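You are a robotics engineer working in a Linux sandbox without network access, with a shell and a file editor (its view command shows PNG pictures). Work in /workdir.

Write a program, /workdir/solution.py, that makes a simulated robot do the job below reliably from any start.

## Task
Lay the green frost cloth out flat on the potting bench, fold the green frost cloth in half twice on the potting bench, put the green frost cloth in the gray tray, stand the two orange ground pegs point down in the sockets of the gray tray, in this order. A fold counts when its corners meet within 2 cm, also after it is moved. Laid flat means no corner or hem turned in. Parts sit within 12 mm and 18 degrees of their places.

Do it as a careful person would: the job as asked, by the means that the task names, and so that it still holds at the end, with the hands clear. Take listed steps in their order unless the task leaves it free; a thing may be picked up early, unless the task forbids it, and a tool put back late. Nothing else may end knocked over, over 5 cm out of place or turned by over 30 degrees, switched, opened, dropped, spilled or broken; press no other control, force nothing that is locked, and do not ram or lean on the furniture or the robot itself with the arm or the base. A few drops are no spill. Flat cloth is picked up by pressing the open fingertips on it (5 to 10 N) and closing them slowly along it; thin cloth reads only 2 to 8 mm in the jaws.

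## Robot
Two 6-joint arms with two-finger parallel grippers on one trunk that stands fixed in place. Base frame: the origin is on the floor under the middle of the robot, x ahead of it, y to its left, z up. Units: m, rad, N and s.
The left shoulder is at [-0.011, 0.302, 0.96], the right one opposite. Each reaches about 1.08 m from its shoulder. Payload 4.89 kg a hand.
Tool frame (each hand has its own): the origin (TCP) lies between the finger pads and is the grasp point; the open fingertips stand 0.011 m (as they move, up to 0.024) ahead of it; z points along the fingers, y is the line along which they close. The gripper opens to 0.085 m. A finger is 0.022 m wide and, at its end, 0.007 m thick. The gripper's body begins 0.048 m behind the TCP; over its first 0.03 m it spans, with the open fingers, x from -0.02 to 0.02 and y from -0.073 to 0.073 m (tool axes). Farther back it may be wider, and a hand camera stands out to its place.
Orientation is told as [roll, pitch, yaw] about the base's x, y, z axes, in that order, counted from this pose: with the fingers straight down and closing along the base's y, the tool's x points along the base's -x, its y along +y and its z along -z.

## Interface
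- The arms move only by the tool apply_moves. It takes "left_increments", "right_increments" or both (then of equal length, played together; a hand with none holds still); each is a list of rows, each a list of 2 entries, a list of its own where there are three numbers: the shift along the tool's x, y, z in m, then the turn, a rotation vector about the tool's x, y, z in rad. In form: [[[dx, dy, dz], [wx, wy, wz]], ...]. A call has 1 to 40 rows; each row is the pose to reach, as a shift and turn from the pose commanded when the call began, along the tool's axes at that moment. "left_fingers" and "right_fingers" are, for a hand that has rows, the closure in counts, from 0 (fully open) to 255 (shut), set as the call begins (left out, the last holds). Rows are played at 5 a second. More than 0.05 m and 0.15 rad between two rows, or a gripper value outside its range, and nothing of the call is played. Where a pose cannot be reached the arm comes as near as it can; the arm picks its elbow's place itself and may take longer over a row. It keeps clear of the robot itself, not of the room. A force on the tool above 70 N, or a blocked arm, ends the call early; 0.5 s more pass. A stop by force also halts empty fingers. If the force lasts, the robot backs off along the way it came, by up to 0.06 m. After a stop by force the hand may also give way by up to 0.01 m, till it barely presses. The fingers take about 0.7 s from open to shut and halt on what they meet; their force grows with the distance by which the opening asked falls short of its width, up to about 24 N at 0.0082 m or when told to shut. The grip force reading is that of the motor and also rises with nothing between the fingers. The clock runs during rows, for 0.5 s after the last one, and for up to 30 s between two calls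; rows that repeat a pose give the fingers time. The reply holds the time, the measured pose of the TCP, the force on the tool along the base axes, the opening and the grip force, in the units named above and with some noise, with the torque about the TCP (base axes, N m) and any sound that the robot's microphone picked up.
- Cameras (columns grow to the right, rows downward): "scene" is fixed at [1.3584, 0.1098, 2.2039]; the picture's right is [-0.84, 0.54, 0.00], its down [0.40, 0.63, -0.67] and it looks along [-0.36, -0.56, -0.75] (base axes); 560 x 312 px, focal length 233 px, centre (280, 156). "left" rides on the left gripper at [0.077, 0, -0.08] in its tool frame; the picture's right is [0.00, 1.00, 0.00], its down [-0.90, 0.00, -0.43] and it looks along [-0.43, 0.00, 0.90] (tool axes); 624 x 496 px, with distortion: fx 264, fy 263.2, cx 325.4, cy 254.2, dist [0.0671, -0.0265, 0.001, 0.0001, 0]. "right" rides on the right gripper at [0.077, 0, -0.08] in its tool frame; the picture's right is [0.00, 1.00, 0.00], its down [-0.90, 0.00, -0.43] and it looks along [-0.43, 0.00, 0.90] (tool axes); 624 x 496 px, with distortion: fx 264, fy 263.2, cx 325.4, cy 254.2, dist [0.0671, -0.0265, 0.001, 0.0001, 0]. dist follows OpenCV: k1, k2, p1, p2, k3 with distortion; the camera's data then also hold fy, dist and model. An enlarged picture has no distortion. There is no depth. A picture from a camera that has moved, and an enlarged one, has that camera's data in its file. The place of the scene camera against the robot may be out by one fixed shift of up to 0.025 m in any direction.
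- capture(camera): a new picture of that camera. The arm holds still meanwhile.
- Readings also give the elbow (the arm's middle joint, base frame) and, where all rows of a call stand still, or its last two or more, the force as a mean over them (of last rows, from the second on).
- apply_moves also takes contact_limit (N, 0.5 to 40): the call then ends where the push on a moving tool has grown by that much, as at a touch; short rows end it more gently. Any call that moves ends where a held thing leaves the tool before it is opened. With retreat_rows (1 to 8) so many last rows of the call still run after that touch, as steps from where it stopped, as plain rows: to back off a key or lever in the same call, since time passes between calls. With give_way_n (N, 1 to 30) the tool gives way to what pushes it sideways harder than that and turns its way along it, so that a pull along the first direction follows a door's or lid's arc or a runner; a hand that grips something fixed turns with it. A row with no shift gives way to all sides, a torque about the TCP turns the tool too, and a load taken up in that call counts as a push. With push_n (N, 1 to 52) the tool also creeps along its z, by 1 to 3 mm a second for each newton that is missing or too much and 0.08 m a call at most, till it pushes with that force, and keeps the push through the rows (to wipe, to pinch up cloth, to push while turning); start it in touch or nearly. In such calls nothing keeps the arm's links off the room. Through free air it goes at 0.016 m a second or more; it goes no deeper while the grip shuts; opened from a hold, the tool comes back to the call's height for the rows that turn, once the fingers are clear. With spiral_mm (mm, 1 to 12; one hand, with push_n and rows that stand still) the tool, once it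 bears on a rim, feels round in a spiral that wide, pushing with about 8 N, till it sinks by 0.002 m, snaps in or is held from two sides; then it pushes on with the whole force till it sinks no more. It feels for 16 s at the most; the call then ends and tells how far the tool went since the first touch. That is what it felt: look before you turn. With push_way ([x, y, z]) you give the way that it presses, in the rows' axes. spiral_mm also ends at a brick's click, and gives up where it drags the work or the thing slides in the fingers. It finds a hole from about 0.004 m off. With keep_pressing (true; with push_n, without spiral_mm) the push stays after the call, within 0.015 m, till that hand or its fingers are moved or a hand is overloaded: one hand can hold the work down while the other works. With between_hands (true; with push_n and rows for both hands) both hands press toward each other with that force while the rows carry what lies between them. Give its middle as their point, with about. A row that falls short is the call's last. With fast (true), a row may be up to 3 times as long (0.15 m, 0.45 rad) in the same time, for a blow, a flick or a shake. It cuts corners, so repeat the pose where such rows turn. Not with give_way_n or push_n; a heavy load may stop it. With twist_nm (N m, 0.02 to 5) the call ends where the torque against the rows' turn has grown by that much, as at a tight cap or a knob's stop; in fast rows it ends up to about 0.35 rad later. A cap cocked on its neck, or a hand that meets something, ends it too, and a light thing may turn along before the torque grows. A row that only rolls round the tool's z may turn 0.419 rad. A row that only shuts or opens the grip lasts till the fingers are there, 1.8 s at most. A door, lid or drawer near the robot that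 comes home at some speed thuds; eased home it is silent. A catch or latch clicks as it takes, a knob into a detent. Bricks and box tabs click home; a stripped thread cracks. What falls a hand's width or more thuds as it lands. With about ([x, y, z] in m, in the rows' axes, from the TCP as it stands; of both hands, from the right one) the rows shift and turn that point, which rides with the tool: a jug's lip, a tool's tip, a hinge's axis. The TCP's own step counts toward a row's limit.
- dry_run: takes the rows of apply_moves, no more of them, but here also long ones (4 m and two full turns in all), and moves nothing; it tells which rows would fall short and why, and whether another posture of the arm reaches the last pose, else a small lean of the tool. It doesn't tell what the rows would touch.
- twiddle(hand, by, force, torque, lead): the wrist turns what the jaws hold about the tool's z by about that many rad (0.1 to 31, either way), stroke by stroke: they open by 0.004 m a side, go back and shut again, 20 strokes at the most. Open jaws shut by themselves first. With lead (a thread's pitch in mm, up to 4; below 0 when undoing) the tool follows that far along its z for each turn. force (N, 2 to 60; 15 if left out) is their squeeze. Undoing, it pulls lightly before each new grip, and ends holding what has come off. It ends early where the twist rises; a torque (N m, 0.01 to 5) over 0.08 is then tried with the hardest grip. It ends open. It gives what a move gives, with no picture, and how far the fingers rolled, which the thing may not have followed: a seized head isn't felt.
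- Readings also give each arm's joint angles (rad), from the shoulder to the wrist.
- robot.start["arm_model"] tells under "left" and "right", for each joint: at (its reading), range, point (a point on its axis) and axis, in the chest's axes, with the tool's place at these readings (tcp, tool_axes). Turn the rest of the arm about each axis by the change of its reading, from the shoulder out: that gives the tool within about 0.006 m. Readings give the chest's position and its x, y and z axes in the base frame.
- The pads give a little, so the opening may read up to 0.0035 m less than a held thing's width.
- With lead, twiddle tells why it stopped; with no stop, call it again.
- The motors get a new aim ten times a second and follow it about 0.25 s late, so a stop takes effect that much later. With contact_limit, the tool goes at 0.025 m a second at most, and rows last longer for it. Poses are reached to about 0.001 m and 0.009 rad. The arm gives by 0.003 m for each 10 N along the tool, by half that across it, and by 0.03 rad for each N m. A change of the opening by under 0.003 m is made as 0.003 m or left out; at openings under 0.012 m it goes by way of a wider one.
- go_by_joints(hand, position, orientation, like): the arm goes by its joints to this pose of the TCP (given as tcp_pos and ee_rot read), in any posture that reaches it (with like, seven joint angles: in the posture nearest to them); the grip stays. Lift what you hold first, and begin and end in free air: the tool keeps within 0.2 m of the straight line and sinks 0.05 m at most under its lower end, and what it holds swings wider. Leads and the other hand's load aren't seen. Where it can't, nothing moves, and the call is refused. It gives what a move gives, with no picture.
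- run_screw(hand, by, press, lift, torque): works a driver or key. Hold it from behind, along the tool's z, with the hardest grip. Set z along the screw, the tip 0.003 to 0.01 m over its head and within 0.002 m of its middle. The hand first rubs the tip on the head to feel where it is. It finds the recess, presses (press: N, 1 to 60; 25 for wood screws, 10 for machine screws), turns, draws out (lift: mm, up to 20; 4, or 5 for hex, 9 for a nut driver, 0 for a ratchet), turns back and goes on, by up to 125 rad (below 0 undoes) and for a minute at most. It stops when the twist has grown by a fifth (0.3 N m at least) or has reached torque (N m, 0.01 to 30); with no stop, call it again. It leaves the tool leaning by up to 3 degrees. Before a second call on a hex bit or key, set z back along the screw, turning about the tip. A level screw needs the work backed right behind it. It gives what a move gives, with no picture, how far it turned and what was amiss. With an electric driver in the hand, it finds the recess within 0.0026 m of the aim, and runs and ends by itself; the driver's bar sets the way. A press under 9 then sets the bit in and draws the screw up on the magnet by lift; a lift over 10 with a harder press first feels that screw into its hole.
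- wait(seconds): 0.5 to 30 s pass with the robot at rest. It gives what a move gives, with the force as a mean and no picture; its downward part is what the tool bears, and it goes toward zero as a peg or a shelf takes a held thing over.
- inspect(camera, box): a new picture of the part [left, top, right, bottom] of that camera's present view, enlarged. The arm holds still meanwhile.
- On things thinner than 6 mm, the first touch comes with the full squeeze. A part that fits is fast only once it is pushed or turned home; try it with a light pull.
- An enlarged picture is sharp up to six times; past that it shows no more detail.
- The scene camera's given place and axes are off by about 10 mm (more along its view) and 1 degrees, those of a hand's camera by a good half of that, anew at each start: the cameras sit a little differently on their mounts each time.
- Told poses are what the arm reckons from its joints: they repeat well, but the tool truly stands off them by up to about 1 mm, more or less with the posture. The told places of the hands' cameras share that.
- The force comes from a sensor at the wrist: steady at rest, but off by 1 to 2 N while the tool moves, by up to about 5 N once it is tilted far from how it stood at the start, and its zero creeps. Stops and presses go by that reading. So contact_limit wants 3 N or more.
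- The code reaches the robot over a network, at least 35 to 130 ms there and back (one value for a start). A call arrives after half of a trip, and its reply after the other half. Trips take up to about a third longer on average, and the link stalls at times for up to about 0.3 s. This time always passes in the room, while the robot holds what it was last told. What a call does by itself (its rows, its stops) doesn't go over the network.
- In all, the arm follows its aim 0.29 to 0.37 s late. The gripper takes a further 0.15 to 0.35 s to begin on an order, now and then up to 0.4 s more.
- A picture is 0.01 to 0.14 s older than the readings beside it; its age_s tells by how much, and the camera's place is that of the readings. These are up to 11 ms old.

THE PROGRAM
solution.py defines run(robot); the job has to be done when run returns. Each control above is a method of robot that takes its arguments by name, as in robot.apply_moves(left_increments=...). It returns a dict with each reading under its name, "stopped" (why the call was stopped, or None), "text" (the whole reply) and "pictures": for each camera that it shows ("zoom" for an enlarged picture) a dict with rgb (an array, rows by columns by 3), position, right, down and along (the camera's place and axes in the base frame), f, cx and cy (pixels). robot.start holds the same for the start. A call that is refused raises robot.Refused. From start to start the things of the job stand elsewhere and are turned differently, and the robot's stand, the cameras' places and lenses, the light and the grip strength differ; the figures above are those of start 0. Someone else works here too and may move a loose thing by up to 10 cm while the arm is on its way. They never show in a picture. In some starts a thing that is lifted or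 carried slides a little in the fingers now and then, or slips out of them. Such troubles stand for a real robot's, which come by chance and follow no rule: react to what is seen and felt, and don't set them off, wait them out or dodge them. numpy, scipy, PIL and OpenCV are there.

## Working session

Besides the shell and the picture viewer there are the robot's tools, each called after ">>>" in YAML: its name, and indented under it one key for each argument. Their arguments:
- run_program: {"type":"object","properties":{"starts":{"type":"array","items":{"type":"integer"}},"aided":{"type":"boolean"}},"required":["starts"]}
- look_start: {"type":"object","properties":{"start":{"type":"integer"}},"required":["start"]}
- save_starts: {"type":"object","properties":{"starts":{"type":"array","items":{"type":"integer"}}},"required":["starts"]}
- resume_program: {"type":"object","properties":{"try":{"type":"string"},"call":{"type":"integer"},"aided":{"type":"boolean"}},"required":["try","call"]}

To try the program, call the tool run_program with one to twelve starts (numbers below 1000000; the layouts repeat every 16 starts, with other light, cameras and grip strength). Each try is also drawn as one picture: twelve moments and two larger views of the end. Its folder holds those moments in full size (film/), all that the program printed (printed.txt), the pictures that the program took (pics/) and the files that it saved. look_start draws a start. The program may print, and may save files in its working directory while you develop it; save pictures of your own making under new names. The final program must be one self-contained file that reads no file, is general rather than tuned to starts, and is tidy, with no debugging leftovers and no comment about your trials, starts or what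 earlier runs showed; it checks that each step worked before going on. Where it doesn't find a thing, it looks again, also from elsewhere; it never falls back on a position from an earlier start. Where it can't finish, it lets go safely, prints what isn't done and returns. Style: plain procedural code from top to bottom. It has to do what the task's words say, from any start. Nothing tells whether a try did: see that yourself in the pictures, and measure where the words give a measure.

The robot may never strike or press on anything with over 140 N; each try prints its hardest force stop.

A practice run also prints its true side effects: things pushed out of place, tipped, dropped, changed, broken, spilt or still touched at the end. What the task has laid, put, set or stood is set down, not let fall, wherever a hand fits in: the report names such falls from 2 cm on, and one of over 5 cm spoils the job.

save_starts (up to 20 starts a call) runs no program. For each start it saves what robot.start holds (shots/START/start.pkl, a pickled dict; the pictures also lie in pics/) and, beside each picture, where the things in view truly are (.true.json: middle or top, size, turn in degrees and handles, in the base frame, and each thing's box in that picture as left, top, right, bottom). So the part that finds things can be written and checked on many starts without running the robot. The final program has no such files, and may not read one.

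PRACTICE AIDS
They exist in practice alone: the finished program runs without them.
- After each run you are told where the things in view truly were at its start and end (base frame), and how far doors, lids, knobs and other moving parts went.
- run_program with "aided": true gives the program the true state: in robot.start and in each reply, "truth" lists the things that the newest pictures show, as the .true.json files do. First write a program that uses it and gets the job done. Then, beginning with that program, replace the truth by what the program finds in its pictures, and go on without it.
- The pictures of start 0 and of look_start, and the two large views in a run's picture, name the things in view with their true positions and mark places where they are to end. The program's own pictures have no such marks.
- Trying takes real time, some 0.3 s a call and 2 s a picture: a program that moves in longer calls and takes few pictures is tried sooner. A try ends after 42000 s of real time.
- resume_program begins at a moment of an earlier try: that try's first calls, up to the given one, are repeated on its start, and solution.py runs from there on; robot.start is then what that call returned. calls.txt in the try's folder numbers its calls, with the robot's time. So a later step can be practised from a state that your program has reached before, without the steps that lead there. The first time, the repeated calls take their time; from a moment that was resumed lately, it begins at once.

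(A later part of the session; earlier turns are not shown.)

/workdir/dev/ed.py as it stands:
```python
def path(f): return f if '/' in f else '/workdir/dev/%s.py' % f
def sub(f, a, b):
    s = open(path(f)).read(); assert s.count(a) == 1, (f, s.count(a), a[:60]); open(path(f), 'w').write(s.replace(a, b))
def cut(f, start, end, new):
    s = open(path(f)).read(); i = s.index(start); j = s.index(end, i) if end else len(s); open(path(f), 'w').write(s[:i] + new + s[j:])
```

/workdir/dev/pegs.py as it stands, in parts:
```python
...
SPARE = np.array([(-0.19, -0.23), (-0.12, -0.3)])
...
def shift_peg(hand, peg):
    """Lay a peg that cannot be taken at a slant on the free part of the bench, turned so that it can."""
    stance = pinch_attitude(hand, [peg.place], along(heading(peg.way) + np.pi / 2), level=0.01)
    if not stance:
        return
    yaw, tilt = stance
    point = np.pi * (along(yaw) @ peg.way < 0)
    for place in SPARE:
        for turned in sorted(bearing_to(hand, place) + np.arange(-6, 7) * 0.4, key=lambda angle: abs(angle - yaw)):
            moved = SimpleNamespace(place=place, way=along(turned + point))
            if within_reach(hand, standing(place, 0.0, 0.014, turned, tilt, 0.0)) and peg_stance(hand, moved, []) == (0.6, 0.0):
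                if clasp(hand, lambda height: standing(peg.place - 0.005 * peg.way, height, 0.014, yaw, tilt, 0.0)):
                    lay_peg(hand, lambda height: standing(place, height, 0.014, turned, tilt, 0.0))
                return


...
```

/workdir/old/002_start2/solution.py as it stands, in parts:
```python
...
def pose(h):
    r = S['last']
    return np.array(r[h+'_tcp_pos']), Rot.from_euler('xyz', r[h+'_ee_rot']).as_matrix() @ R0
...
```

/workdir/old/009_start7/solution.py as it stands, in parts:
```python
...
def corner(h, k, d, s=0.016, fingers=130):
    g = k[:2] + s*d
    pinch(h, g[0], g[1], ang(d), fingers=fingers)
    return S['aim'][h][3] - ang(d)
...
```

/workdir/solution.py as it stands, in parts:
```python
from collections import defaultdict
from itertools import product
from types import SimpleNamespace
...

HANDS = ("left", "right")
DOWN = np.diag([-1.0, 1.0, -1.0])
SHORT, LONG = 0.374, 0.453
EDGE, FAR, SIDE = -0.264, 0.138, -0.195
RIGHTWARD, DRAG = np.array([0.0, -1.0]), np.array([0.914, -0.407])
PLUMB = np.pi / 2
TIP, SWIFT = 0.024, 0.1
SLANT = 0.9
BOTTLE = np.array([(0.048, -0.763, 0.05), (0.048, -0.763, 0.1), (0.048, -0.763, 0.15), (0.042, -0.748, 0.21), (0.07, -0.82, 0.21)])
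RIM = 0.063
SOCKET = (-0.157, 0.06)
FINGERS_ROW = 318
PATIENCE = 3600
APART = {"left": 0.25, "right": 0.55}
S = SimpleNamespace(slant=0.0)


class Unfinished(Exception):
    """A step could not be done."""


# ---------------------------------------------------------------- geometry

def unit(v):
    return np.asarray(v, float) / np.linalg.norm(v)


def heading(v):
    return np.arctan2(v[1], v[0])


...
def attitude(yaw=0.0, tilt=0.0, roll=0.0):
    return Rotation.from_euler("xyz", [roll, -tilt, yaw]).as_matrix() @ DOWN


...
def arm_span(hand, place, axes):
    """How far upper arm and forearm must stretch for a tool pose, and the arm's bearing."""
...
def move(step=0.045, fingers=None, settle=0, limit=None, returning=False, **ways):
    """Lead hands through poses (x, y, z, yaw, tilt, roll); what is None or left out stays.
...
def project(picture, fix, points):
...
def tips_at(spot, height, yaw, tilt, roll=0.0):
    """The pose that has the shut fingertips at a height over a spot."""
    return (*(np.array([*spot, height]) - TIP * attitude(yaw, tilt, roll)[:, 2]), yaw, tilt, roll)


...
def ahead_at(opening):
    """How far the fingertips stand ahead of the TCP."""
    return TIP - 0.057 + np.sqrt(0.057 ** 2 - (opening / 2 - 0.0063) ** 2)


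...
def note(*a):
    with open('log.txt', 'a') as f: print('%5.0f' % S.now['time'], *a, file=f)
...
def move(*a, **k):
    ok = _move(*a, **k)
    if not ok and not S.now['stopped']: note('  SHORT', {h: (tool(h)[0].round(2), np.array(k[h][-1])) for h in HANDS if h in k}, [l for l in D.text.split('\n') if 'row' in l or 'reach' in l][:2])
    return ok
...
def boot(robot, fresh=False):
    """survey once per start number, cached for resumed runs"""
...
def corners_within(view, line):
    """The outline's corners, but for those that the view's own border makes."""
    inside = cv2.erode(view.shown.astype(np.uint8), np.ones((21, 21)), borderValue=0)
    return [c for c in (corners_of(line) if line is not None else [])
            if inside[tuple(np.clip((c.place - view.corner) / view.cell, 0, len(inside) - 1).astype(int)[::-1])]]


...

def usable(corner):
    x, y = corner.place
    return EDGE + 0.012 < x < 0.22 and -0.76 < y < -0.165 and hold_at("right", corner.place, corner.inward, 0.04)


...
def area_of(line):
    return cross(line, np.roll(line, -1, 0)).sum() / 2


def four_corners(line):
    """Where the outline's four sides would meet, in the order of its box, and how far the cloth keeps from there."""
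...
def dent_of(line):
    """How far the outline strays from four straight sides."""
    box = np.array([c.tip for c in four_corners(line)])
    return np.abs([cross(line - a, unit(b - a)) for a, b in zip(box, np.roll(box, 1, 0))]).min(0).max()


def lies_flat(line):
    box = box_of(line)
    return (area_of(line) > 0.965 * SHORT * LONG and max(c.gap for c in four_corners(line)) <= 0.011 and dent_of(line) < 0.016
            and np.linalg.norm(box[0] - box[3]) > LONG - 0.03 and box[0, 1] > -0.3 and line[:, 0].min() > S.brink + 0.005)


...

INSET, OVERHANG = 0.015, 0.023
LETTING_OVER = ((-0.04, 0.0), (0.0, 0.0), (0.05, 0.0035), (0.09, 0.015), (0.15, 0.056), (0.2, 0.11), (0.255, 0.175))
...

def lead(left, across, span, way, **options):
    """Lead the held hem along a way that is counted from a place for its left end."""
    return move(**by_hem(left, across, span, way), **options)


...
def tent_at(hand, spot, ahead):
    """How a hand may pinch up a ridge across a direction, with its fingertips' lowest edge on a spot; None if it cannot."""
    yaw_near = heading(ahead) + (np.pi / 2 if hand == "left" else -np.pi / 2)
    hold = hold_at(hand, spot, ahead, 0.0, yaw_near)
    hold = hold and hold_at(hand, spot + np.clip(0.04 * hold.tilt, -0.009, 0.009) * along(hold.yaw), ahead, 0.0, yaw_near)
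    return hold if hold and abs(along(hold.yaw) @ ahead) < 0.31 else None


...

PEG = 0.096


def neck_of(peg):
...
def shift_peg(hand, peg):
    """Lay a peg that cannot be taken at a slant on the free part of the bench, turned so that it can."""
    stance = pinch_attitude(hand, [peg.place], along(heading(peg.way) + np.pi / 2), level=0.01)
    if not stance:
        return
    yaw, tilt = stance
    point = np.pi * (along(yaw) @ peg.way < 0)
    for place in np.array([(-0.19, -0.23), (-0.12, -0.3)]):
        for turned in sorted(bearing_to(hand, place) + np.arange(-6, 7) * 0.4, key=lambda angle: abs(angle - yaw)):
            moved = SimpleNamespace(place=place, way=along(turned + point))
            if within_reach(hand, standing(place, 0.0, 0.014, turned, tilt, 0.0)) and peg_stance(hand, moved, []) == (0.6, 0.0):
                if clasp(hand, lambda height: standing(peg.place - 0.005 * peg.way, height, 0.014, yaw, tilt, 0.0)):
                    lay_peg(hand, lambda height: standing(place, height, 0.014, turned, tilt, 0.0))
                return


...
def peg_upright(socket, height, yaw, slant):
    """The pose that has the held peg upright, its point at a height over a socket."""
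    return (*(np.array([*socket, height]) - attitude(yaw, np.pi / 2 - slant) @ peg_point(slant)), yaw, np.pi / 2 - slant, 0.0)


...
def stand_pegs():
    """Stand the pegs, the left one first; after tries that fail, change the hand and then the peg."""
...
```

```bash
cd /workdir; for d in 108_start64 109_start80 109_start96 109_start112; do echo == $d; awk '/FLAT/{p=1} p{print} /RESULT/{p=0}' runs/$d/log.txt | grep -E "FLAT|slide|FOLD|scoop|before|look|F2|RESULT|span|pinch|STOP|SHORT" | sed -E 's/ +/ /g; s/ sides.*//; s/\[ /[/g' | cut -c1-150; done > /tmp/l0.txt; wc /tmp/l0.txt; head -150 /tmp/l0.txt
```

```text
 150 1186 9523 /tmp/l0.txt
== 108_start64
 358 FLAT box [[-227,-176],[148,-196],[122,-645],[-245,-627]]
 401 slide [-0.188 -0.291] [-0.081 0. ] [-3.1 -0.5 0. ] [3.7, 0.1, 5.6] p4 p7
 422 slide [-0.219 -0.292] [-0.028 0. ] [-3.1 -0.4 0. ] [2.7, 0.5, 4.9] p3 p6
 443 pinch right 0.0 0.0029 k3 126 p4 p7
 458 pinch left 0.0 0.0029 k1 163 p4 p7
 481 FOLD box [[-308,-197],[-123,-198],[-87,-639],[-291,-657]]
 487 scoop left [-0.295 -0.216] beyond 0.012 0.9 0.0 1.0
 487 before K [[-304,-215,-1],[-303,-207,-5],[-287,-658,1],[-244,-661,4]] d [9. 451. 43. 449.]
 510 scooped 0.0023 k0(9,-1,-10) k1(-1,-0,-17)
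 521 pinch right 0.012 0.0023 k1 166 p4 p8
 528 span 0.155 [(0.0023, 'k0(12,-0,-11) k1(-4,1,-16)'), (0.0023, '')]
 539 look 0.045 K [[-174,-245,152],[-184,-251,163],[-290,-290,1],[-297,-325,3]] d [16. 198. 36. 210.]
 555 FOLD box [[-314,-282],[-82,-262],[-75,-456],[-281,-492]]
 555 F2 K [[-296,-282,1],[-305,-291,1],[-291,-290,1],[-299,-326,2]] max3 44 max2 44
 568 scoop right [-0.295 -0.3 ] beyond 0.014 0.9 0.0 1.0
 568 before K [[-296,-282,1],[-305,-291,1],[-291,-290,1],[-299,-326,2]] d [13. 14. 37. 44.]
 592 scooped 0.0032 k0(-13,-0,-17) k1(-1,-1,-21) k2(-10,1,-7) k3(21,5,11)
 598 scoop right [-0.295 -0.292] beyond 0.021 0.9 0.0 1.0
 598 before K [[-302,-276,0],[-310,-284,-1],[-297,-283,-1],[-306,-319,2]] d [11. 13. 37. 43.]
 621 scooped 0.0032 k0(-7,-0,-20) k1(5,-2,-24) k2(-5,-0,-10) k3(28,7,12)
 624 RESULT False
 1105 FLAT box [[-238,-194],[133,-188],[150,-641],[-228,-642]]
 1145 slide [-0.209 -0.329] [-0.038 0. ] [-3.1 -0.8 0. ] [3.4, -0.4, 7.0] p3 p6
 1166 pinch right 0.0 0.0032 k1 164 p4 p8
 1182 pinch left 0.0 0.0029 k2 170 p2 p6
 1205 FOLD box [[-309,-208],[-126,-198],[-102,-655],[-289,-663]]
 1210 scoop left [-0.295 -0.223] beyond 0.016 0.9 0.0 1.0
 1210 before K [[-283,-662,3],[-286,-665,1],[-300,-210,-13],[-302,-212,-12]] d [5. 455. 3. 451.]
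 1233 scooped 0.0023 k2(0,-0,-16) k3(2,-0,-24)
 1245 pinch right 0.012 0.0023 k2 164 p4 p9
 1251 span 0.152 [(0.0023, 'k2(-2,0,-16) k3(4,-1,-24)'), (0.0023, '')]
 1262 look 0.030 K [[-300,-276,-3],[-296,-280,-13],[-183,-251,163],[-179,-241,165]] d [11. 211. 11. 210.]
 1278 FOLD box [[-319,-269],[-84,-252],[-67,-440],[-294,-459]]
 1278 F2 K [[-300,-277,-2],[-296,-280,-13],[-307,-281,4],[-310,-273,6]] max3 25 max2 16
 1291 scoop right [-0.295 -0.289] beyond 0.018 0.9 0.0 1.0
 1291 before K [[-300,-277,-2],[-296,-280,-13],[-307,-281,4],[-310,-273,6]] d [12. 20. 9. 13.]
 1314 scooped 0.0041 k0(-5,-1,-16) k1(-2,1,-16) k2(3,-2,-21) k3(-1,-1,-28)
 1331 RESULT True
 2475 FLAT box [[-242,-174],[133,-176],[129,-627],[-241,-629]]
 2529 slide [-0.196 -0.29 ] [-0.073 0. ] [-3.1 -0.5 0. ] [4.0, 2.0, 6.7] p2 p6
 2550 slide [-0.219 -0.288] [-0.038 0. ] [-0.1 0.3 0. ] [4.3, 1.5, 6.3] p4 p7
 2567 pinch right 0.0 0.0017 k3 145 p4 p8
 2579 pinch left 0.0 0.0023 k1 136 p5 p7
 2604 FOLD box [[-298,-191],[-120,-200],[-107,-628],[-294,-653]]
 2604 RESULT False
 2954 FLAT box [[-237,-189],[138,-192],[143,-641],[-230,-639]]
 2994 slide [-0.209 -0.325] [-0.028 0. ] [-3.1 -0.7 0. ] [5.5, 1.5, 5.1] p4 p6
 3015 pinch right 0.0 0.0029 k1 158 p4 p7
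 3027 pinch left 0.0 0.0023 k3 158 p3 p6
 3050 FOLD box [[-307,-206],[-128,-204],[-102,-655],[-288,-664]]
 3055 scoop left [-0.295 -0.223] beyond 0.013 0.9 0.0 1.0
 3055 before K [[-285,-661,1],[-280,-657,21],[-304,-211,-1],[-295,-208,-9]] d [21. 447. 12. 453.]
 3078 scooped 0.0023 k2(-1,-1,-17) k3(-7,-0,-16)
 3089 pinch right 0.012 0.0023 k3 160 p4 p8
 3096 span 0.153 [(0.0023, 'k2(1,-1,-18) k3(-8,-0,-16)'), (0.0023, '')]
 3107 look 0.043 K [[-286,-285,1],[-286,-292,20],[-182,-245,163],[-189,-254,167]] d [20. 183. 12. 195.]
 3124 FOLD box [[-315,-282],[-82,-262],[-63,-451],[-287,-470]]
 3124 F2 K [[-287,-286,1],[-292,-287,2],[-304,-286,-4],[-307,-296,10]] max3 24 max2 22
 3136 scoop right [-0.295 -0.301] beyond 0.016 0.9 0.0 1.0
 3136 before K [[-287,-286,1],[-292,-287,2],[-304,-286,-4],[-307,-296,10]] d [5. 13. 17. 24.]
 3159 scooped 0.0032 k0(-16,19,3) k1(-12,0,-11) k2(-2,-0,-23) k3(4,-1,-20)
 3165 scoop right [-0.295 -0.293] beyond 0.021 0.9 0.0 1.0
 3165 before K [[-290,-283,1],[-296,-280,2],[-309,-279,-4],[-312,-288,8]] d [7. 14. 15. 24.]
 3188 scooped 0.0035 k0(-11,1,-4) k1(-8,-0,-12) k2(2,-0,-26) k3(7,-1,-24)
 3192 RESULT False
== 109_start80
 359 FLAT box [[-219,-173],[154,-185],[139,-641],[-233,-622]]
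 400 pinch right 0.0 0.0029 k3 161 p4 p7
 413 slide [-0.199 -0.282] [-0.068 0. ] [-0.3 0.3 0. ] [4.0, -1.0, 5.1] p3 p6
 426 pinch left 0.0 0.0021 k0 147 p3 p6
 450 FOLD box [[-311,-197],[-117,-193],[-96,-647],[-286,-655]]
 455 scoop left [-0.295 -0.213] beyond 0.015 0.9 0.0 1.0
 455 before K [[-306,-202,3],[-289,-202,-1],[-282,-655,0],[-277,-647,12]] d [17. 453. 15. 446.]
 478 scooped 0.0021 k0(1,1,-19) k1(-12,1,-5)
 484 scoop left [-0.295 -0.21 ] beyond 0.020 0.9 0.0 1.0
 484 before K [[-312,-200,1],[-294,-198,-1],[-282,-654,0],[-277,-645,12]] d [18. 456. 16. 447.]
 507 scooped 0.0021 k0(6,1,-21) k1(-8,1,-7)
 510 RESULT False
 996 FLAT box [[-231,-190],[138,-190],[150,-644],[-223,-646]]
 1032 pinch right 0.0 0.0025 k3 164 p4 p7
 1045 slide [-0.204 -0.292] [-0.048 0. ] [-0.4 0.3 -0. ] [4.9, 0.1, 5.4] p3 p6
 1062 pinch left 0.0 0.0021 k1 160 p3 p6
 1085 FOLD box [[-307,-198],[-121,-199],[-100,-652],[-289,-662]]
 1091 scoop left [-0.295 -0.219] beyond 0.017 0.9 0.0 1.0
 1091 before K [[-304,-206,-14],[-301,-214,19],[-285,-659,8],[-284,-660,7]] d [34. 445. 2. 455.]
 1114 scooped 0.0025 k0(2,1,-17) k1(-0,-0,-19)
 1125 pinch right 0.012 0.0025 k1 167 p4 p8
 1131 span 0.154 [(0.0025, 'k0(3,1,-18) k1(2,0,-19)'), (0.0025, '')]
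 1142 look 0.023 juts 0.015 K [[-180,-248,161],[-179,-244,161],[-305,-271,-6],[-302,-276,-8]] d [4. 211. 6. 210.]
 1158 FOLD box [[-316,-266],[-79,-246],[-73,-434],[-292,-456]]
 1158 F2 K [[-307,-272,9],[-305,-270,-7],[-304,-271,-9],[-301,-275,-9]] max3 19 max2 7
 1171 scoop right [-0.295 -0.284] beyond 0.017 0.9 0.0 1.0
 1171 before K [[-307,-272,9],[-305,-270,-7],[-304,-271,-9],[-301,-275,-9]] d [16. 2. 5. 19.]
 1194 scooped 0.004 k0(1,-1,-23) k1(-0,-1,-24) k2(-0,1,-19) k3(-2,1,-16)
 1211 RESULT True
== 109_start96
 343 FLAT box [[-262,-216],[99,-190],[151,-644],[-226,-663]]
 382 pinch right 0.0 0.0032 k3 165 p4 p7
 398 pinch left 0.0 0.0029 k1 156 p2 p4 p8
 422 FOLD box [[-302,-201],[-129,-199],[-96,-651],[-284,-662]]
 428 scoop left [-0.296 -0.217] beyond 0.012 0.9 0.0 1.0
 428 before K [[-304,-211,7],[-299,-204,-4],[-284,-661,1],[-281,-659,12]] d [14. 456. 12. 448.]
 451 scooped 0.0025 k0(3,-0,-14) k1(-6,0,-14)
 462 pinch right 0.012 0.0032 k1 147 p4 p8
 468 span 0.139 [(0.0025, 'k0(9,-0,-15) k1(-7,1,-14)'), (0.0029, '')]
 480 look 0.041 juts 0.006 K [[-179,-245,158],[-189,-256,165],[-291,-287,1],[-286,-312,12]] d [16. 196. 28. 193.]
 494 look 0.039 juts 0.024 K [[-178,-244,157],[-189,-255,164],[-310,-287,-12],[-312,-316,-2]] d [17. 216. 31. 221.]
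 510 FOLD box [[-312,-289],[-89,-254],[-70,-449],[-298,-481]]
 510 F2 K [[-302,-279,1],[-306,-289,5],[-311,-287,-11],[-313,-317,0]] max3 40 max2 40
 523 scoop right [-0.296 -0.299] beyond 0.021 0.9 0.0 1.0
 523 before K [[-302,-279,1],[-306,-289,5],[-311,-287,-11],[-313,-317,0]] d [11. 17. 32. 40.]
 546 scooped 0.0036 k0(-10,0,-22) k1(-0,-1,-19) k2(5,2,-22) k3(24,1,-7)
 553 scoop right [-0.296 -0.295] beyond 0.025 0.9 0.0 1.0
 553 before K [[-306,-275,-7],[-312,-283,0],[-313,-281,-20],[-318,-310,-8]] d [12. 20. 32. 37.]
 577 scooped 0.0036 k0(-6,1,-27) k1(3,-1,-25) k2(9,1,-28) k3(28,1,-11)
 580 RESULT False
 1142 FLAT box [[-232,-173],[143,-189],[104,-644],[-256,-624]]
 1168 pinch right 0.0 0.0029 k0 155 p4 p7
 1182 slide [-0.214 -0.282] [-0.056 0. ] [-0.1 0.3 0. ] [3.0, -1.8, 7.2] p4 p7
 1195 pinch left 0.0 0.0025 k2 159 p3 p6
 1218 FOLD box [[-306,-194],[-124,-194],[-104,-649],[-294,-662]]
 1224 scoop left [-0.296 -0.211] beyond 0.011 0.9 0.0 1.0
 1224 before K [[-266,-659,3],[-292,-653,0],[-298,-195,-10],[-304,-210,3]] d [27. 457. 21. 450.]
 1248 scooped 0.0025 k2(-5,-0,-16) k3(7,-0,-11)
 1259 pinch right 0.012 0.0025 k2 161 p4 p8
 1265 span 0.152 [(0.0025, 'k2(-7,0,-16) k3(10,-0,-12)'), (0.0025, '')]
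 1277 look 0.039 juts 0.022 K [[-308,-307,-7],[-295,-289,-16],[-188,-253,165],[-177,-245,153]] d [25. 213. 18. 216.]
 1293 FOLD box [[-308,-278],[-96,-282],[-82,-467],[-310,-516]]
 1293 F2 K [[-318,-352,-26],[-299,-310,-21],[-310,-287,2],[-298,-281,6]] max3 80 max2 73
 1306 scoop right [-0.296 -0.301] beyond 0.016 0.9 0.0 1.0
 1306 before K [[-318,-352,-26],[-299,-310,-21],[-310,-287,2],[-298,-281,6]] d [46. 34. 14. 80.]
 1329 scooped 0.0029 k0(58,15,23) k1(21,-0,-8) k2(5,-0,-26) k3(-15,1,-18)
 1335 scoop right [-0.296 -0.301] beyond 0.026 0.9 0.0 1.0
 1335 before K [[-315,-351,-33],[-306,-308,-25],[-316,-287,-16],[-310,-283,-10]] d [44. 25. 9. 72.]
 1358 scooped 0.0032 k0(57,22,27) k1(14,4,13) k2(11,-0,-30) k3(4,1,-29)
 1362 RESULT False
== 109_start112
 281 FLAT box [[-224,-179],[149,-190],[133,-639],[-237,-629]]
 322 pinch right 0.0 0.0029 k3 162 p4 p8
 335 slide [-0.205 -0.287] [-0.058 0. ] [-0.3 0.3 0. ] [2.8, -0.5, 6.2] p3 p7
 351 pinch left 0.0 0.0024 k1 167 p4 p7
 375 FOLD box [[-307,-205],[-151,-195],[-103,-650],[-290,-666]]
 380 scoop left [-0.296 -0.22 ] beyond 0.023 0.9 0.0 1.0
 380 before K [[-312,-207,-16],[-292,-218,-35],[-285,-667,1],[-284,-658,12]] d [30. 451. 14. 453.]
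 405 scooped 0.002 k0(12,-0,-23) k1(-5,4,13)
 410 scoop left [-0.296 -0.221] beyond 0.024 0.9 0.0 1.0
 410 before K [[-311,-210,-23],[-290,-221,-32],[-285,-667,1],[-284,-657,12]] d [25. 447. 15. 449.]
 434 scooped 0.002 k0(17,0,-25) k1(-6,6,12)
 438 RESULT False
```

```bash
cd /workdir; sed -n 349,392p dev/core.py; awk 'length>128 {print FILENAME": "FNR": "$0}' dev/clean_out.py | cut -c19-; python3 - <<'E'
import ast
t=ast.parse(open('/workdir/dev/clean_out.py').read())
print([f.name for f in t.body if isinstance(f,ast.FunctionDef) and not ast.get_docstring(f)])
E
```

```text
def corners_of(line):
    """The outline's points that may be corners of the cloth, with their inward direction and a merit."""
    back, ahead = line - np.roll(line, 16, 0), np.roll(line, -16, 0) - line
    turn = np.arctan2(cross(back, ahead), (back * ahead).sum(1))
    found = []
    for index in np.flatnonzero((turn > 0.9) & (turn == maximum_filter1d(turn, 25, mode="wrap"))):
        onward = np.roll(line, -index, 0)
        sides = onward[4:], onward[::-1][3:]
        a, b = (unit(side[12:20].mean(0) - side[:8].mean(0)) for side in sides)
        angle = np.arctan2(cross(a, b), a @ b)
        if not 0.3 < angle < 2.4:
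            continue
        tip = sides[0][:20].mean(0) + a * cross(sides[1][:20].mean(0) - sides[0][:20].mean(0), b) / cross(a, b)
        blunt = np.linalg.norm(line - tip, axis=1).min() * np.tan(angle / 2)
        runs = [straight_run(side) / 1000 for side in sides]
        merit = -abs(angle - 1.55) / 0.25 - max(0, blunt - 0.0012) / 0.001 + np.log(min(*runs, 0.08) / 0.02)
        found.append(SimpleNamespace(place=tip if blunt < 0.003 and angle > 1.1 else line[index], inward=unit(a + b),
                                     index=index, angle=angle, blunt=blunt, runs=runs, merit=merit))
    return found


def orange_of(view):
    red, green, blue = logs_of(view)
    return np.minimum(red - blue, 3 * (red - green)) * view.shown


def pegs_in(view):
    """The orange pegs lying in a view, each with its middle and the way its point shows. Sunlight makes them pale."""
    orange = orange_of(view) * (1 + (view.rgb[..., 0] / np.float32(255)) ** 8)
    orange = cv2.resize(orange, None, fx=view.cell / 0.002, fy=view.cell / 0.002, interpolation=cv2.INTER_AREA)

    def stands_out(way, *spots):
        shifts = np.array(spots) @ [way, (-way[1], way[0])] / 0.002
        inner, *outer = (cv2.warpAffine(orange, np.float32([[1, 0, -x], [0, 1, -y]]), orange.shape[::-1]) for x, y in shifts)
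        return np.tanh((inner - np.max(outer, axis=0, initial=0.3)) / 0.06)

    best, angles = np.zeros_like(orange), np.zeros_like(orange)
    for angle in np.arange(120) * np.pi / 60:
        shaft = sum(stands_out(along(angle), (run, 0), (run, 0.012), (run, -0.012)) for run in np.linspace(-0.02, 0.035, 5)) / 5
        head = sum(stands_out(along(angle), (-0.04, side), (-0.022, 1.2 * side), (-0.056, side), (-0.04, 2.2 * side))
                   for side in (0.009, -0.009)) / 2
        merit = cv2.GaussianBlur(np.minimum(shaft, (shaft + head) / 2), (0, 0), 1.0)
20: BOTTLE = np.array([(0.048, -0.763, 0.05), (0.048, -0.763, 0.1), (0.048, -0.763, 0.15), (0.042, -0.748, 0.21), (0.07, -0.82, 0.21)])
699:     alike = [c for c in corners_within(view, line) if np.linalg.norm(c.place - corner.place) < 0.035 and c.inward @ corner.inward > 0.7]
856:     carry(span, [(EDGE - 0.045, min(0.3, end - EDGE - 0.05), PLUMB), (end - 0.08, 0.08, 2.5), (end, 0.022, 2.95)], step=0.025, settle=1)
894:     carry(span, [(EDGE - 0.045, 0.27, PLUMB), (end - 0.06, 0.2, 2.2), (end, height, 2.0), (end, height - 0.07, 1.8)], side, step=0.025)
1077:     return area_of(line) < 0.58 * SHORT * LONG and len(line) > 600 and dent_of(line) < 0.02 and max(c.gap for c in four_corners(line)) < 0.025
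1199:     return (*(np.array([*spot, height]) - ahead_at(opening) * axes[:, 2] + opening / 2 * np.sign(axes[2, 1]) * axes[:, 1]), *angles)
1305:         nearer = next((run for run in np.arange(0, 0.3, 0.01) if tent_at("left", middle + 0.012 * inward - [run, 0.0], ahead)), 0.3)
1436:     move(**{hand: [tips_at(corner.place + run * corner.inward, height, yaw, 0.0) for run, height in ((0.06, 0.09), (0.14, 0.2), (0.13, 0.37))]
1568:     poses = [eye_pose(hand, (*peg.place, 0.24), yaw, -0.25) for yaw in (peg_grip(hand, peg, 0.0)[3], bearing_to(hand, peg.place))]
1602:     rgb = cv2.remap(np.ascontiguousarray(picture["rgb"]), project(picture, S.fix[hand], points).astype(np.float32), None, cv2.INTER_LINEAR)
1611:     spans = np.array([arm_span(hand, np.array(p[:3]), attitude(*p[3:]))[0] for p in (peg_upright(socket, 0.0, y, taken_at) for y in yaws)])
['unit', 'heading', 'along', 'wrap', 'cross', 'to_bench', 'tool', 'attitude', 'bearing_to', 'act', 'load_on', 'other', 'park', 'grip', 'counts', 'project', 'logs_of', 'orange_of', 'snap', 'zoom', 'wake', 'tips_of', 'holds', 'let_go', 'both_hold', 'usable', 'area_of', 'lies_flat', 'lies_folded', 'times_in', 'neck_of', 'run']
```

```bash
cd /workdir; grep -E "UNFIN|Traceback|Error" runs/09[0-9]_start*/log.txt runs/10*_start*/log.txt runs/09[0-9]_start*/printed.txt runs/10*_start*/printed.txt 2>/dev/null | grep -v "does not lie flat" | cut -c6-160; grep -n "\.index\|\.angle\b\|\.blunt\|\.runs" dev/core.py dev/flat.py dev/fold.py dev/pegs.py dev/dbg.py dev/mock*.py | cut -c1-160; grep -l -E "open [0-9.]+ \[\[-?[0-9]+,-?[0-9]+,-7[0-9][0-9]\]" runs/0[89][0-9]_start*/log.txt runs/10*_start*/log.txt; cat runs/0[89][0-9]_start*/log.txt runs/10*_start*/log.txt | grep -c " tail "
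```

```text
091_start43/log.txt: 1634 UNFINISHED the pegs do not both stand in the sockets
091_start46/log.txt: 1102 UNFINISHED the pegs do not both stand in the sockets
105_start61/log.txt: 1448 UNFINISHED the pegs do not both stand in the sockets
109_start89/log.txt: 1689 UNFINISHED the pegs do not both stand in the sockets
109_start97/log.txt:  994 UNFINISHED the cloth lies out of reach
dev/core.py:443:    return SimpleNamespace(spots=spots, rays=(spots - place) @ axes, looks=looks, angles=np.radians([k.angle for k in keys]))
runs/109_start97/log.txt
380
```

```bash
cd /workdir; cat > dev/e1.py <<'E'
import sys; sys.path.insert(0,'dev')
from ed import *
sub('core','from collections import defaultdict\n','''"""Lay the frost cloth flat, fold it in half twice, put it in the tray and stand the two pegs in the tray's sockets.

Places are told in the bench's frame, which the survey measures: its origin is on the bench under the tray's middle,
x points away from the robot, y to the left and z up. A hand's pose is (x, y, z, yaw, tilt, roll).
"""

from collections import defaultdict
''')
cut('core','HANDS = ("left", "right")','class Unfinished','''HANDS = ("left", "right")
DOWN = np.diag([-1.0, 1.0, -1.0])       # the tool's axes with the fingers straight down
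TIP = 0.024                             # how far the shut fingertips stand ahead of the TCP
SWIFT = 0.1                             # the row length for empty hands
FINGERS_ROW = 318                       # where the fingers begin in a hand's picture

EDGE, FAR, SIDE = -0.264, 0.138, -0.195  # the near, far and left bounds of the free part of the bench
RIGHTWARD = np.array([0.0, -1.0])
DRAG = np.array([0.914, -0.407])        # the way that hanging cloth is drawn onto the bench
BOTTLE = np.array([(0.048, -0.763, 0.05), (0.048, -0.763, 0.1), (0.048, -0.763, 0.15),
                   (0.042, -0.748, 0.21), (0.07, -0.82, 0.21)])
RIM = 0.063                             # the height of the tray's rim and of its sockets' mouths
SOCKET = (-0.157, 0.06)                 # the left socket, from the tray's middle

SHORT, LONG = 0.374, 0.453              # the cloth's hems
PLUMB = np.pi / 2                       # the slope of cloth that hangs straight down
SLANT = 0.9                             # how a hand leans to take corners by their faces
APART = {"left": 0.25, "right": 0.55}   # how the wrists lean outward when the hands are close together
PATIENCE = 5400                         # the time after which the cloth is not begun anew

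S = SimpleNamespace(slant=0.0)          # the robot, its last readings and what has been measured


''')
sub('core','''        found.append(SimpleNamespace(place=tip if blunt < 0.003 and angle > 1.1 else line[index], inward=unit(a + b),
                                     index=index, angle=angle, blunt=blunt, runs=runs, merit=merit))''',
'''        place = tip if blunt < 0.003 and angle > 1.1 else line[index]
        found.append(SimpleNamespace(place=place, inward=unit(a + b), merit=merit))''')
sub('flat','''    alike = [c for c in corners_within(view, line) if np.linalg''','''    alike = [c for c in corners_within(view, line)
             if np.linalg''')
sub('flat','(end, 0.022, 2.95)], step=0.025','(end, 0.022, 2.95)],\n          step=0.025')
sub('flat','(end, height - 0.07, 1.8)], side, step','(end, height - 0.07, 1.8)],\n          side, step')
sub('flat','''    return area_of(line) < 0.58 * SHORT * LONG and len(line) > 600 and dent_of(line) < 0.02 and max(c.gap for c in four_corners(line)) < 0.025''',
'''    """Whether the outline is a clean rectangle of about half the cloth or less."""
    return (area_of(line) < 0.58 * SHORT * LONG and len(line) > 600 and dent_of(line) < 0.02
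            and max(c.gap for c in four_corners(line)) < 0.025)''')
sub('flat','def lies_flat(line):\n','def lies_flat(line):\n    """Whether the whole cloth shows on the bench, with four sharp corners, straight hems and a long one in front."""\n')
sub('flat','def usable(corner):\n','def usable(corner):\n    """Whether a corner lies on the free part of the bench, where the right hand can pinch it."""\n')
sub('fold','''    return (*(np.array([*spot, height]) - ahead_at(opening) * axes[:, 2] + opening / 2 * np.sign(axes[2, 1]) * axes[:, 1]), *angles)''',
'''    finger = ahead_at(opening) * axes[:, 2] - opening / 2 * np.sign(axes[2, 1]) * axes[:, 1]
    return (*(np.array([*spot, height]) - finger), *angles)''')
sub('fold','''        nearer = next((run for run in np.arange(0, 0.3, 0.01) if tent_at(''','''        nearer = next((run for run in np.arange(0, 0.3, 0.01)
                       if tent_at(''')
sub('fold','''    move(**{hand: [tips_at(corner.place + run * corner.inward, height, yaw, 0.0) for run, height in ((0.06, 0.09), (0.14, 0.2), (0.13, 0.37))]
            + [tips_at(far + 0.025 * way, 0.37, heading(way) + np.pi / 2, 0.0)]}, step=0.035, settle=4)''',
'''    rising = [tips_at(corner.place + run * corner.inward, height, yaw, 0.0)
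              for run, height in ((0.06, 0.09), (0.14, 0.2), (0.13, 0.37))]
    move(**{hand: rising + [tips_at(far + 0.025 * way, 0.37, heading(way) + np.pi / 2, 0.0)]}, step=0.035, settle=4)''')
cut('fold','INSET, OVERHANG =','def lead','''INSET = 0.015                           # how far inside their tips the strip's corners are held
OVERHANG = 0.023                        # how far loose corners are laid over the bench's edge
# The hands' ways for the second fold: (run, fall) while the strip is laid down, then (run, height, the cloth's slope).
LETTING_OVER = ((-0.04, 0.0), (0.0, 0.0), (0.05, 0.0035), (0.09, 0.015), (0.15, 0.056), (0.2, 0.11), (0.255, 0.175))
TURNING_BACK = ((0.245, 0.16, 1.45), (0.19, 0.15, 1.1), (0.1, 0.15, 0.8))


''')
sub('pegs','PEG = 0.096\nSPARE = np.array([(-0.19, -0.23), (-0.12, -0.3)])\n','PEG = 0.096                             # a peg\'s length\n')
sub('pegs','for place in SPARE:','for place in np.array([(-0.19, -0.23), (-0.12, -0.3)]):')
sub('pegs','''yaw, -0.25) for yaw in (peg_grip''','''yaw, -0.25)
             for yaw in (peg_grip''')
sub('pegs','''    rgb = cv2.remap(np.ascontiguousarray(picture["rgb"]), project(picture, S.fix[hand], points).astype(np.float32), None, cv2.INTER_LINEAR)''',
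'''    pixels = project(picture, S.fix[hand], points).astype(np.float32)
    rgb = cv2.remap(np.ascontiguousarray(picture["rgb"]), pixels, None, cv2.INTER_LINEAR)''')
sub('pegs','''    spans = np.array([arm_span(hand, np.array(p[:3]), attitude(*p[3:]))[0] for p in (peg_upright(socket, 0.0, y, taken_at) for y in yaws)])''',
'''    poses = np.array([peg_upright(socket, 0.0, yaw, taken_at) for yaw in yaws])
    spans = np.array([arm_span(hand, pose[:3], attitude(*pose[3:]))[0] for pose in poses])''')
E
python3 dev/e1.py; python3 dev/clean.py; cat > dev/main3.py <<'E'


def run(robot):
    try:
        boot(robot)
        stand_pegs(); note('PEGS')
    except (Unfinished, robot.Refused) as e:
        note('UNFINISHED', e)
E
cat dev/mk.sh; dev/mk.sh flat fold pegs main3; python3 -c "import ast;ast.parse(open('/workdir/solution.py').read())"; python3 dev/mock2.py 0 1 5 | cut -c1-300; python3 dev/mock3.py 1 11 | cut -c1-300
```

```text
unused: []
1724 lines; longest 128
#!/bin/sh
cd /workdir; cat dev/core.py dev/dbg.py $(for x in "$@"; do echo dev/$x.py; done) > solution.py; python3 -m py_compile solution.py
0 t 206 [('r', (-1.6), (0.0), [-0.05, -0.62]), ('slide', True, [-0.21, -0.28], [-0.054, 0.0]), ('eye', [-0.13, -0.22, 0.35], [[555, 206], [223, 226], [215, 120]]), ('l', (1.6), (-0.4), [-0.1, -0.2]), True, ' scoop left [-0.291 -0.22 ] beyond 0.015 0.9 0.0 1.0', ('r', (-1.6), (0.0), [-0.13, -0.22]), 
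1 t 272 [('r', (-1.6), (0.0), [-0.05, -0.62]), ('slide', True, [-0.21, -0.28], [-0.054, 0.0]), ('eye', [-0.2, -0.23, 0.34], [[516, 174], [203, 194], [182, 84]]), ('slide', True, [-0.22, -0.28], [-0.05, 0.0]), ('eye', [-0.2, -0.23, 0.34], [[516, 174], [203, 194], [182, 84]]), ('slide', True, [-0.22, 
     strain left lead<second_fold 0.0 [[-0.05, -0.25, 0.25], [-0.02, -0.43, 0.26]]
5 t 189 [('r', (-1.6), (0.0), [-0.05, -0.62]), ('l', (1.6), (-0.1), [-0.05, -0.2]), True, ' scoop left [-0.291 -0.22 ] beyond 0.015 0.9 0.0 1.0', ('r', (-1.6), (0.0), [-0.13, -0.22]), True, ' scoop left [-0.291 -0.265] beyond 0.015 0.9 0.0 1.0', ' scoop left [-0.291 -0.265] beyond 0.015 0.9 0.0 1.0'
1 t 361 [True, True, True, True, 'r[-0.09 -0.27]', True, 'r[ 0.03 -0.56]', True, 'r[ 0.05 -0.27]', True, True, 'r[ 0.1 -0.59]', True, 'r[ 0.08 -0.22]', True, 'r[ 0.08 -0.62]', True, 'l[-0.19 -0.22]', ('off', True), 'l[-0.19 -0.22]', ('off', True)]
     strain right press<slide 0.003 [[-0.45, 0.51, 0.36], [0.09, -0.61, 0.01]]
11 t 389 [True, True, True, True, 'r[ 0.06 -0.27]', True, 'l[ 0.03 -0.56]', True, 'r[ 0.05 -0.27]', True, 'l[-0.21 -0.59]', True, 'r[ 0.1 -0.59]', True, 'r[ 0.08 -0.22]', True, 'r[ 0.08 -0.62]', True, 'r[-0.19 -0.22]', ('off', True), 'r[-0.19 -0.22]', ('off', True)]
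     strain right comb<spread 0.006 [[0.11, -0.2, 0.05], [0.11, -0.61, 0.05]]
     strain right let_go<spread 0.003 [[0.12, -0.2, 0.06], [0.12, -0.61, 0.06]]
     strain right press<slide 0.001 [[-0.3, 0.54, 0.36], [0.08, -0.61, 0.01]]
```

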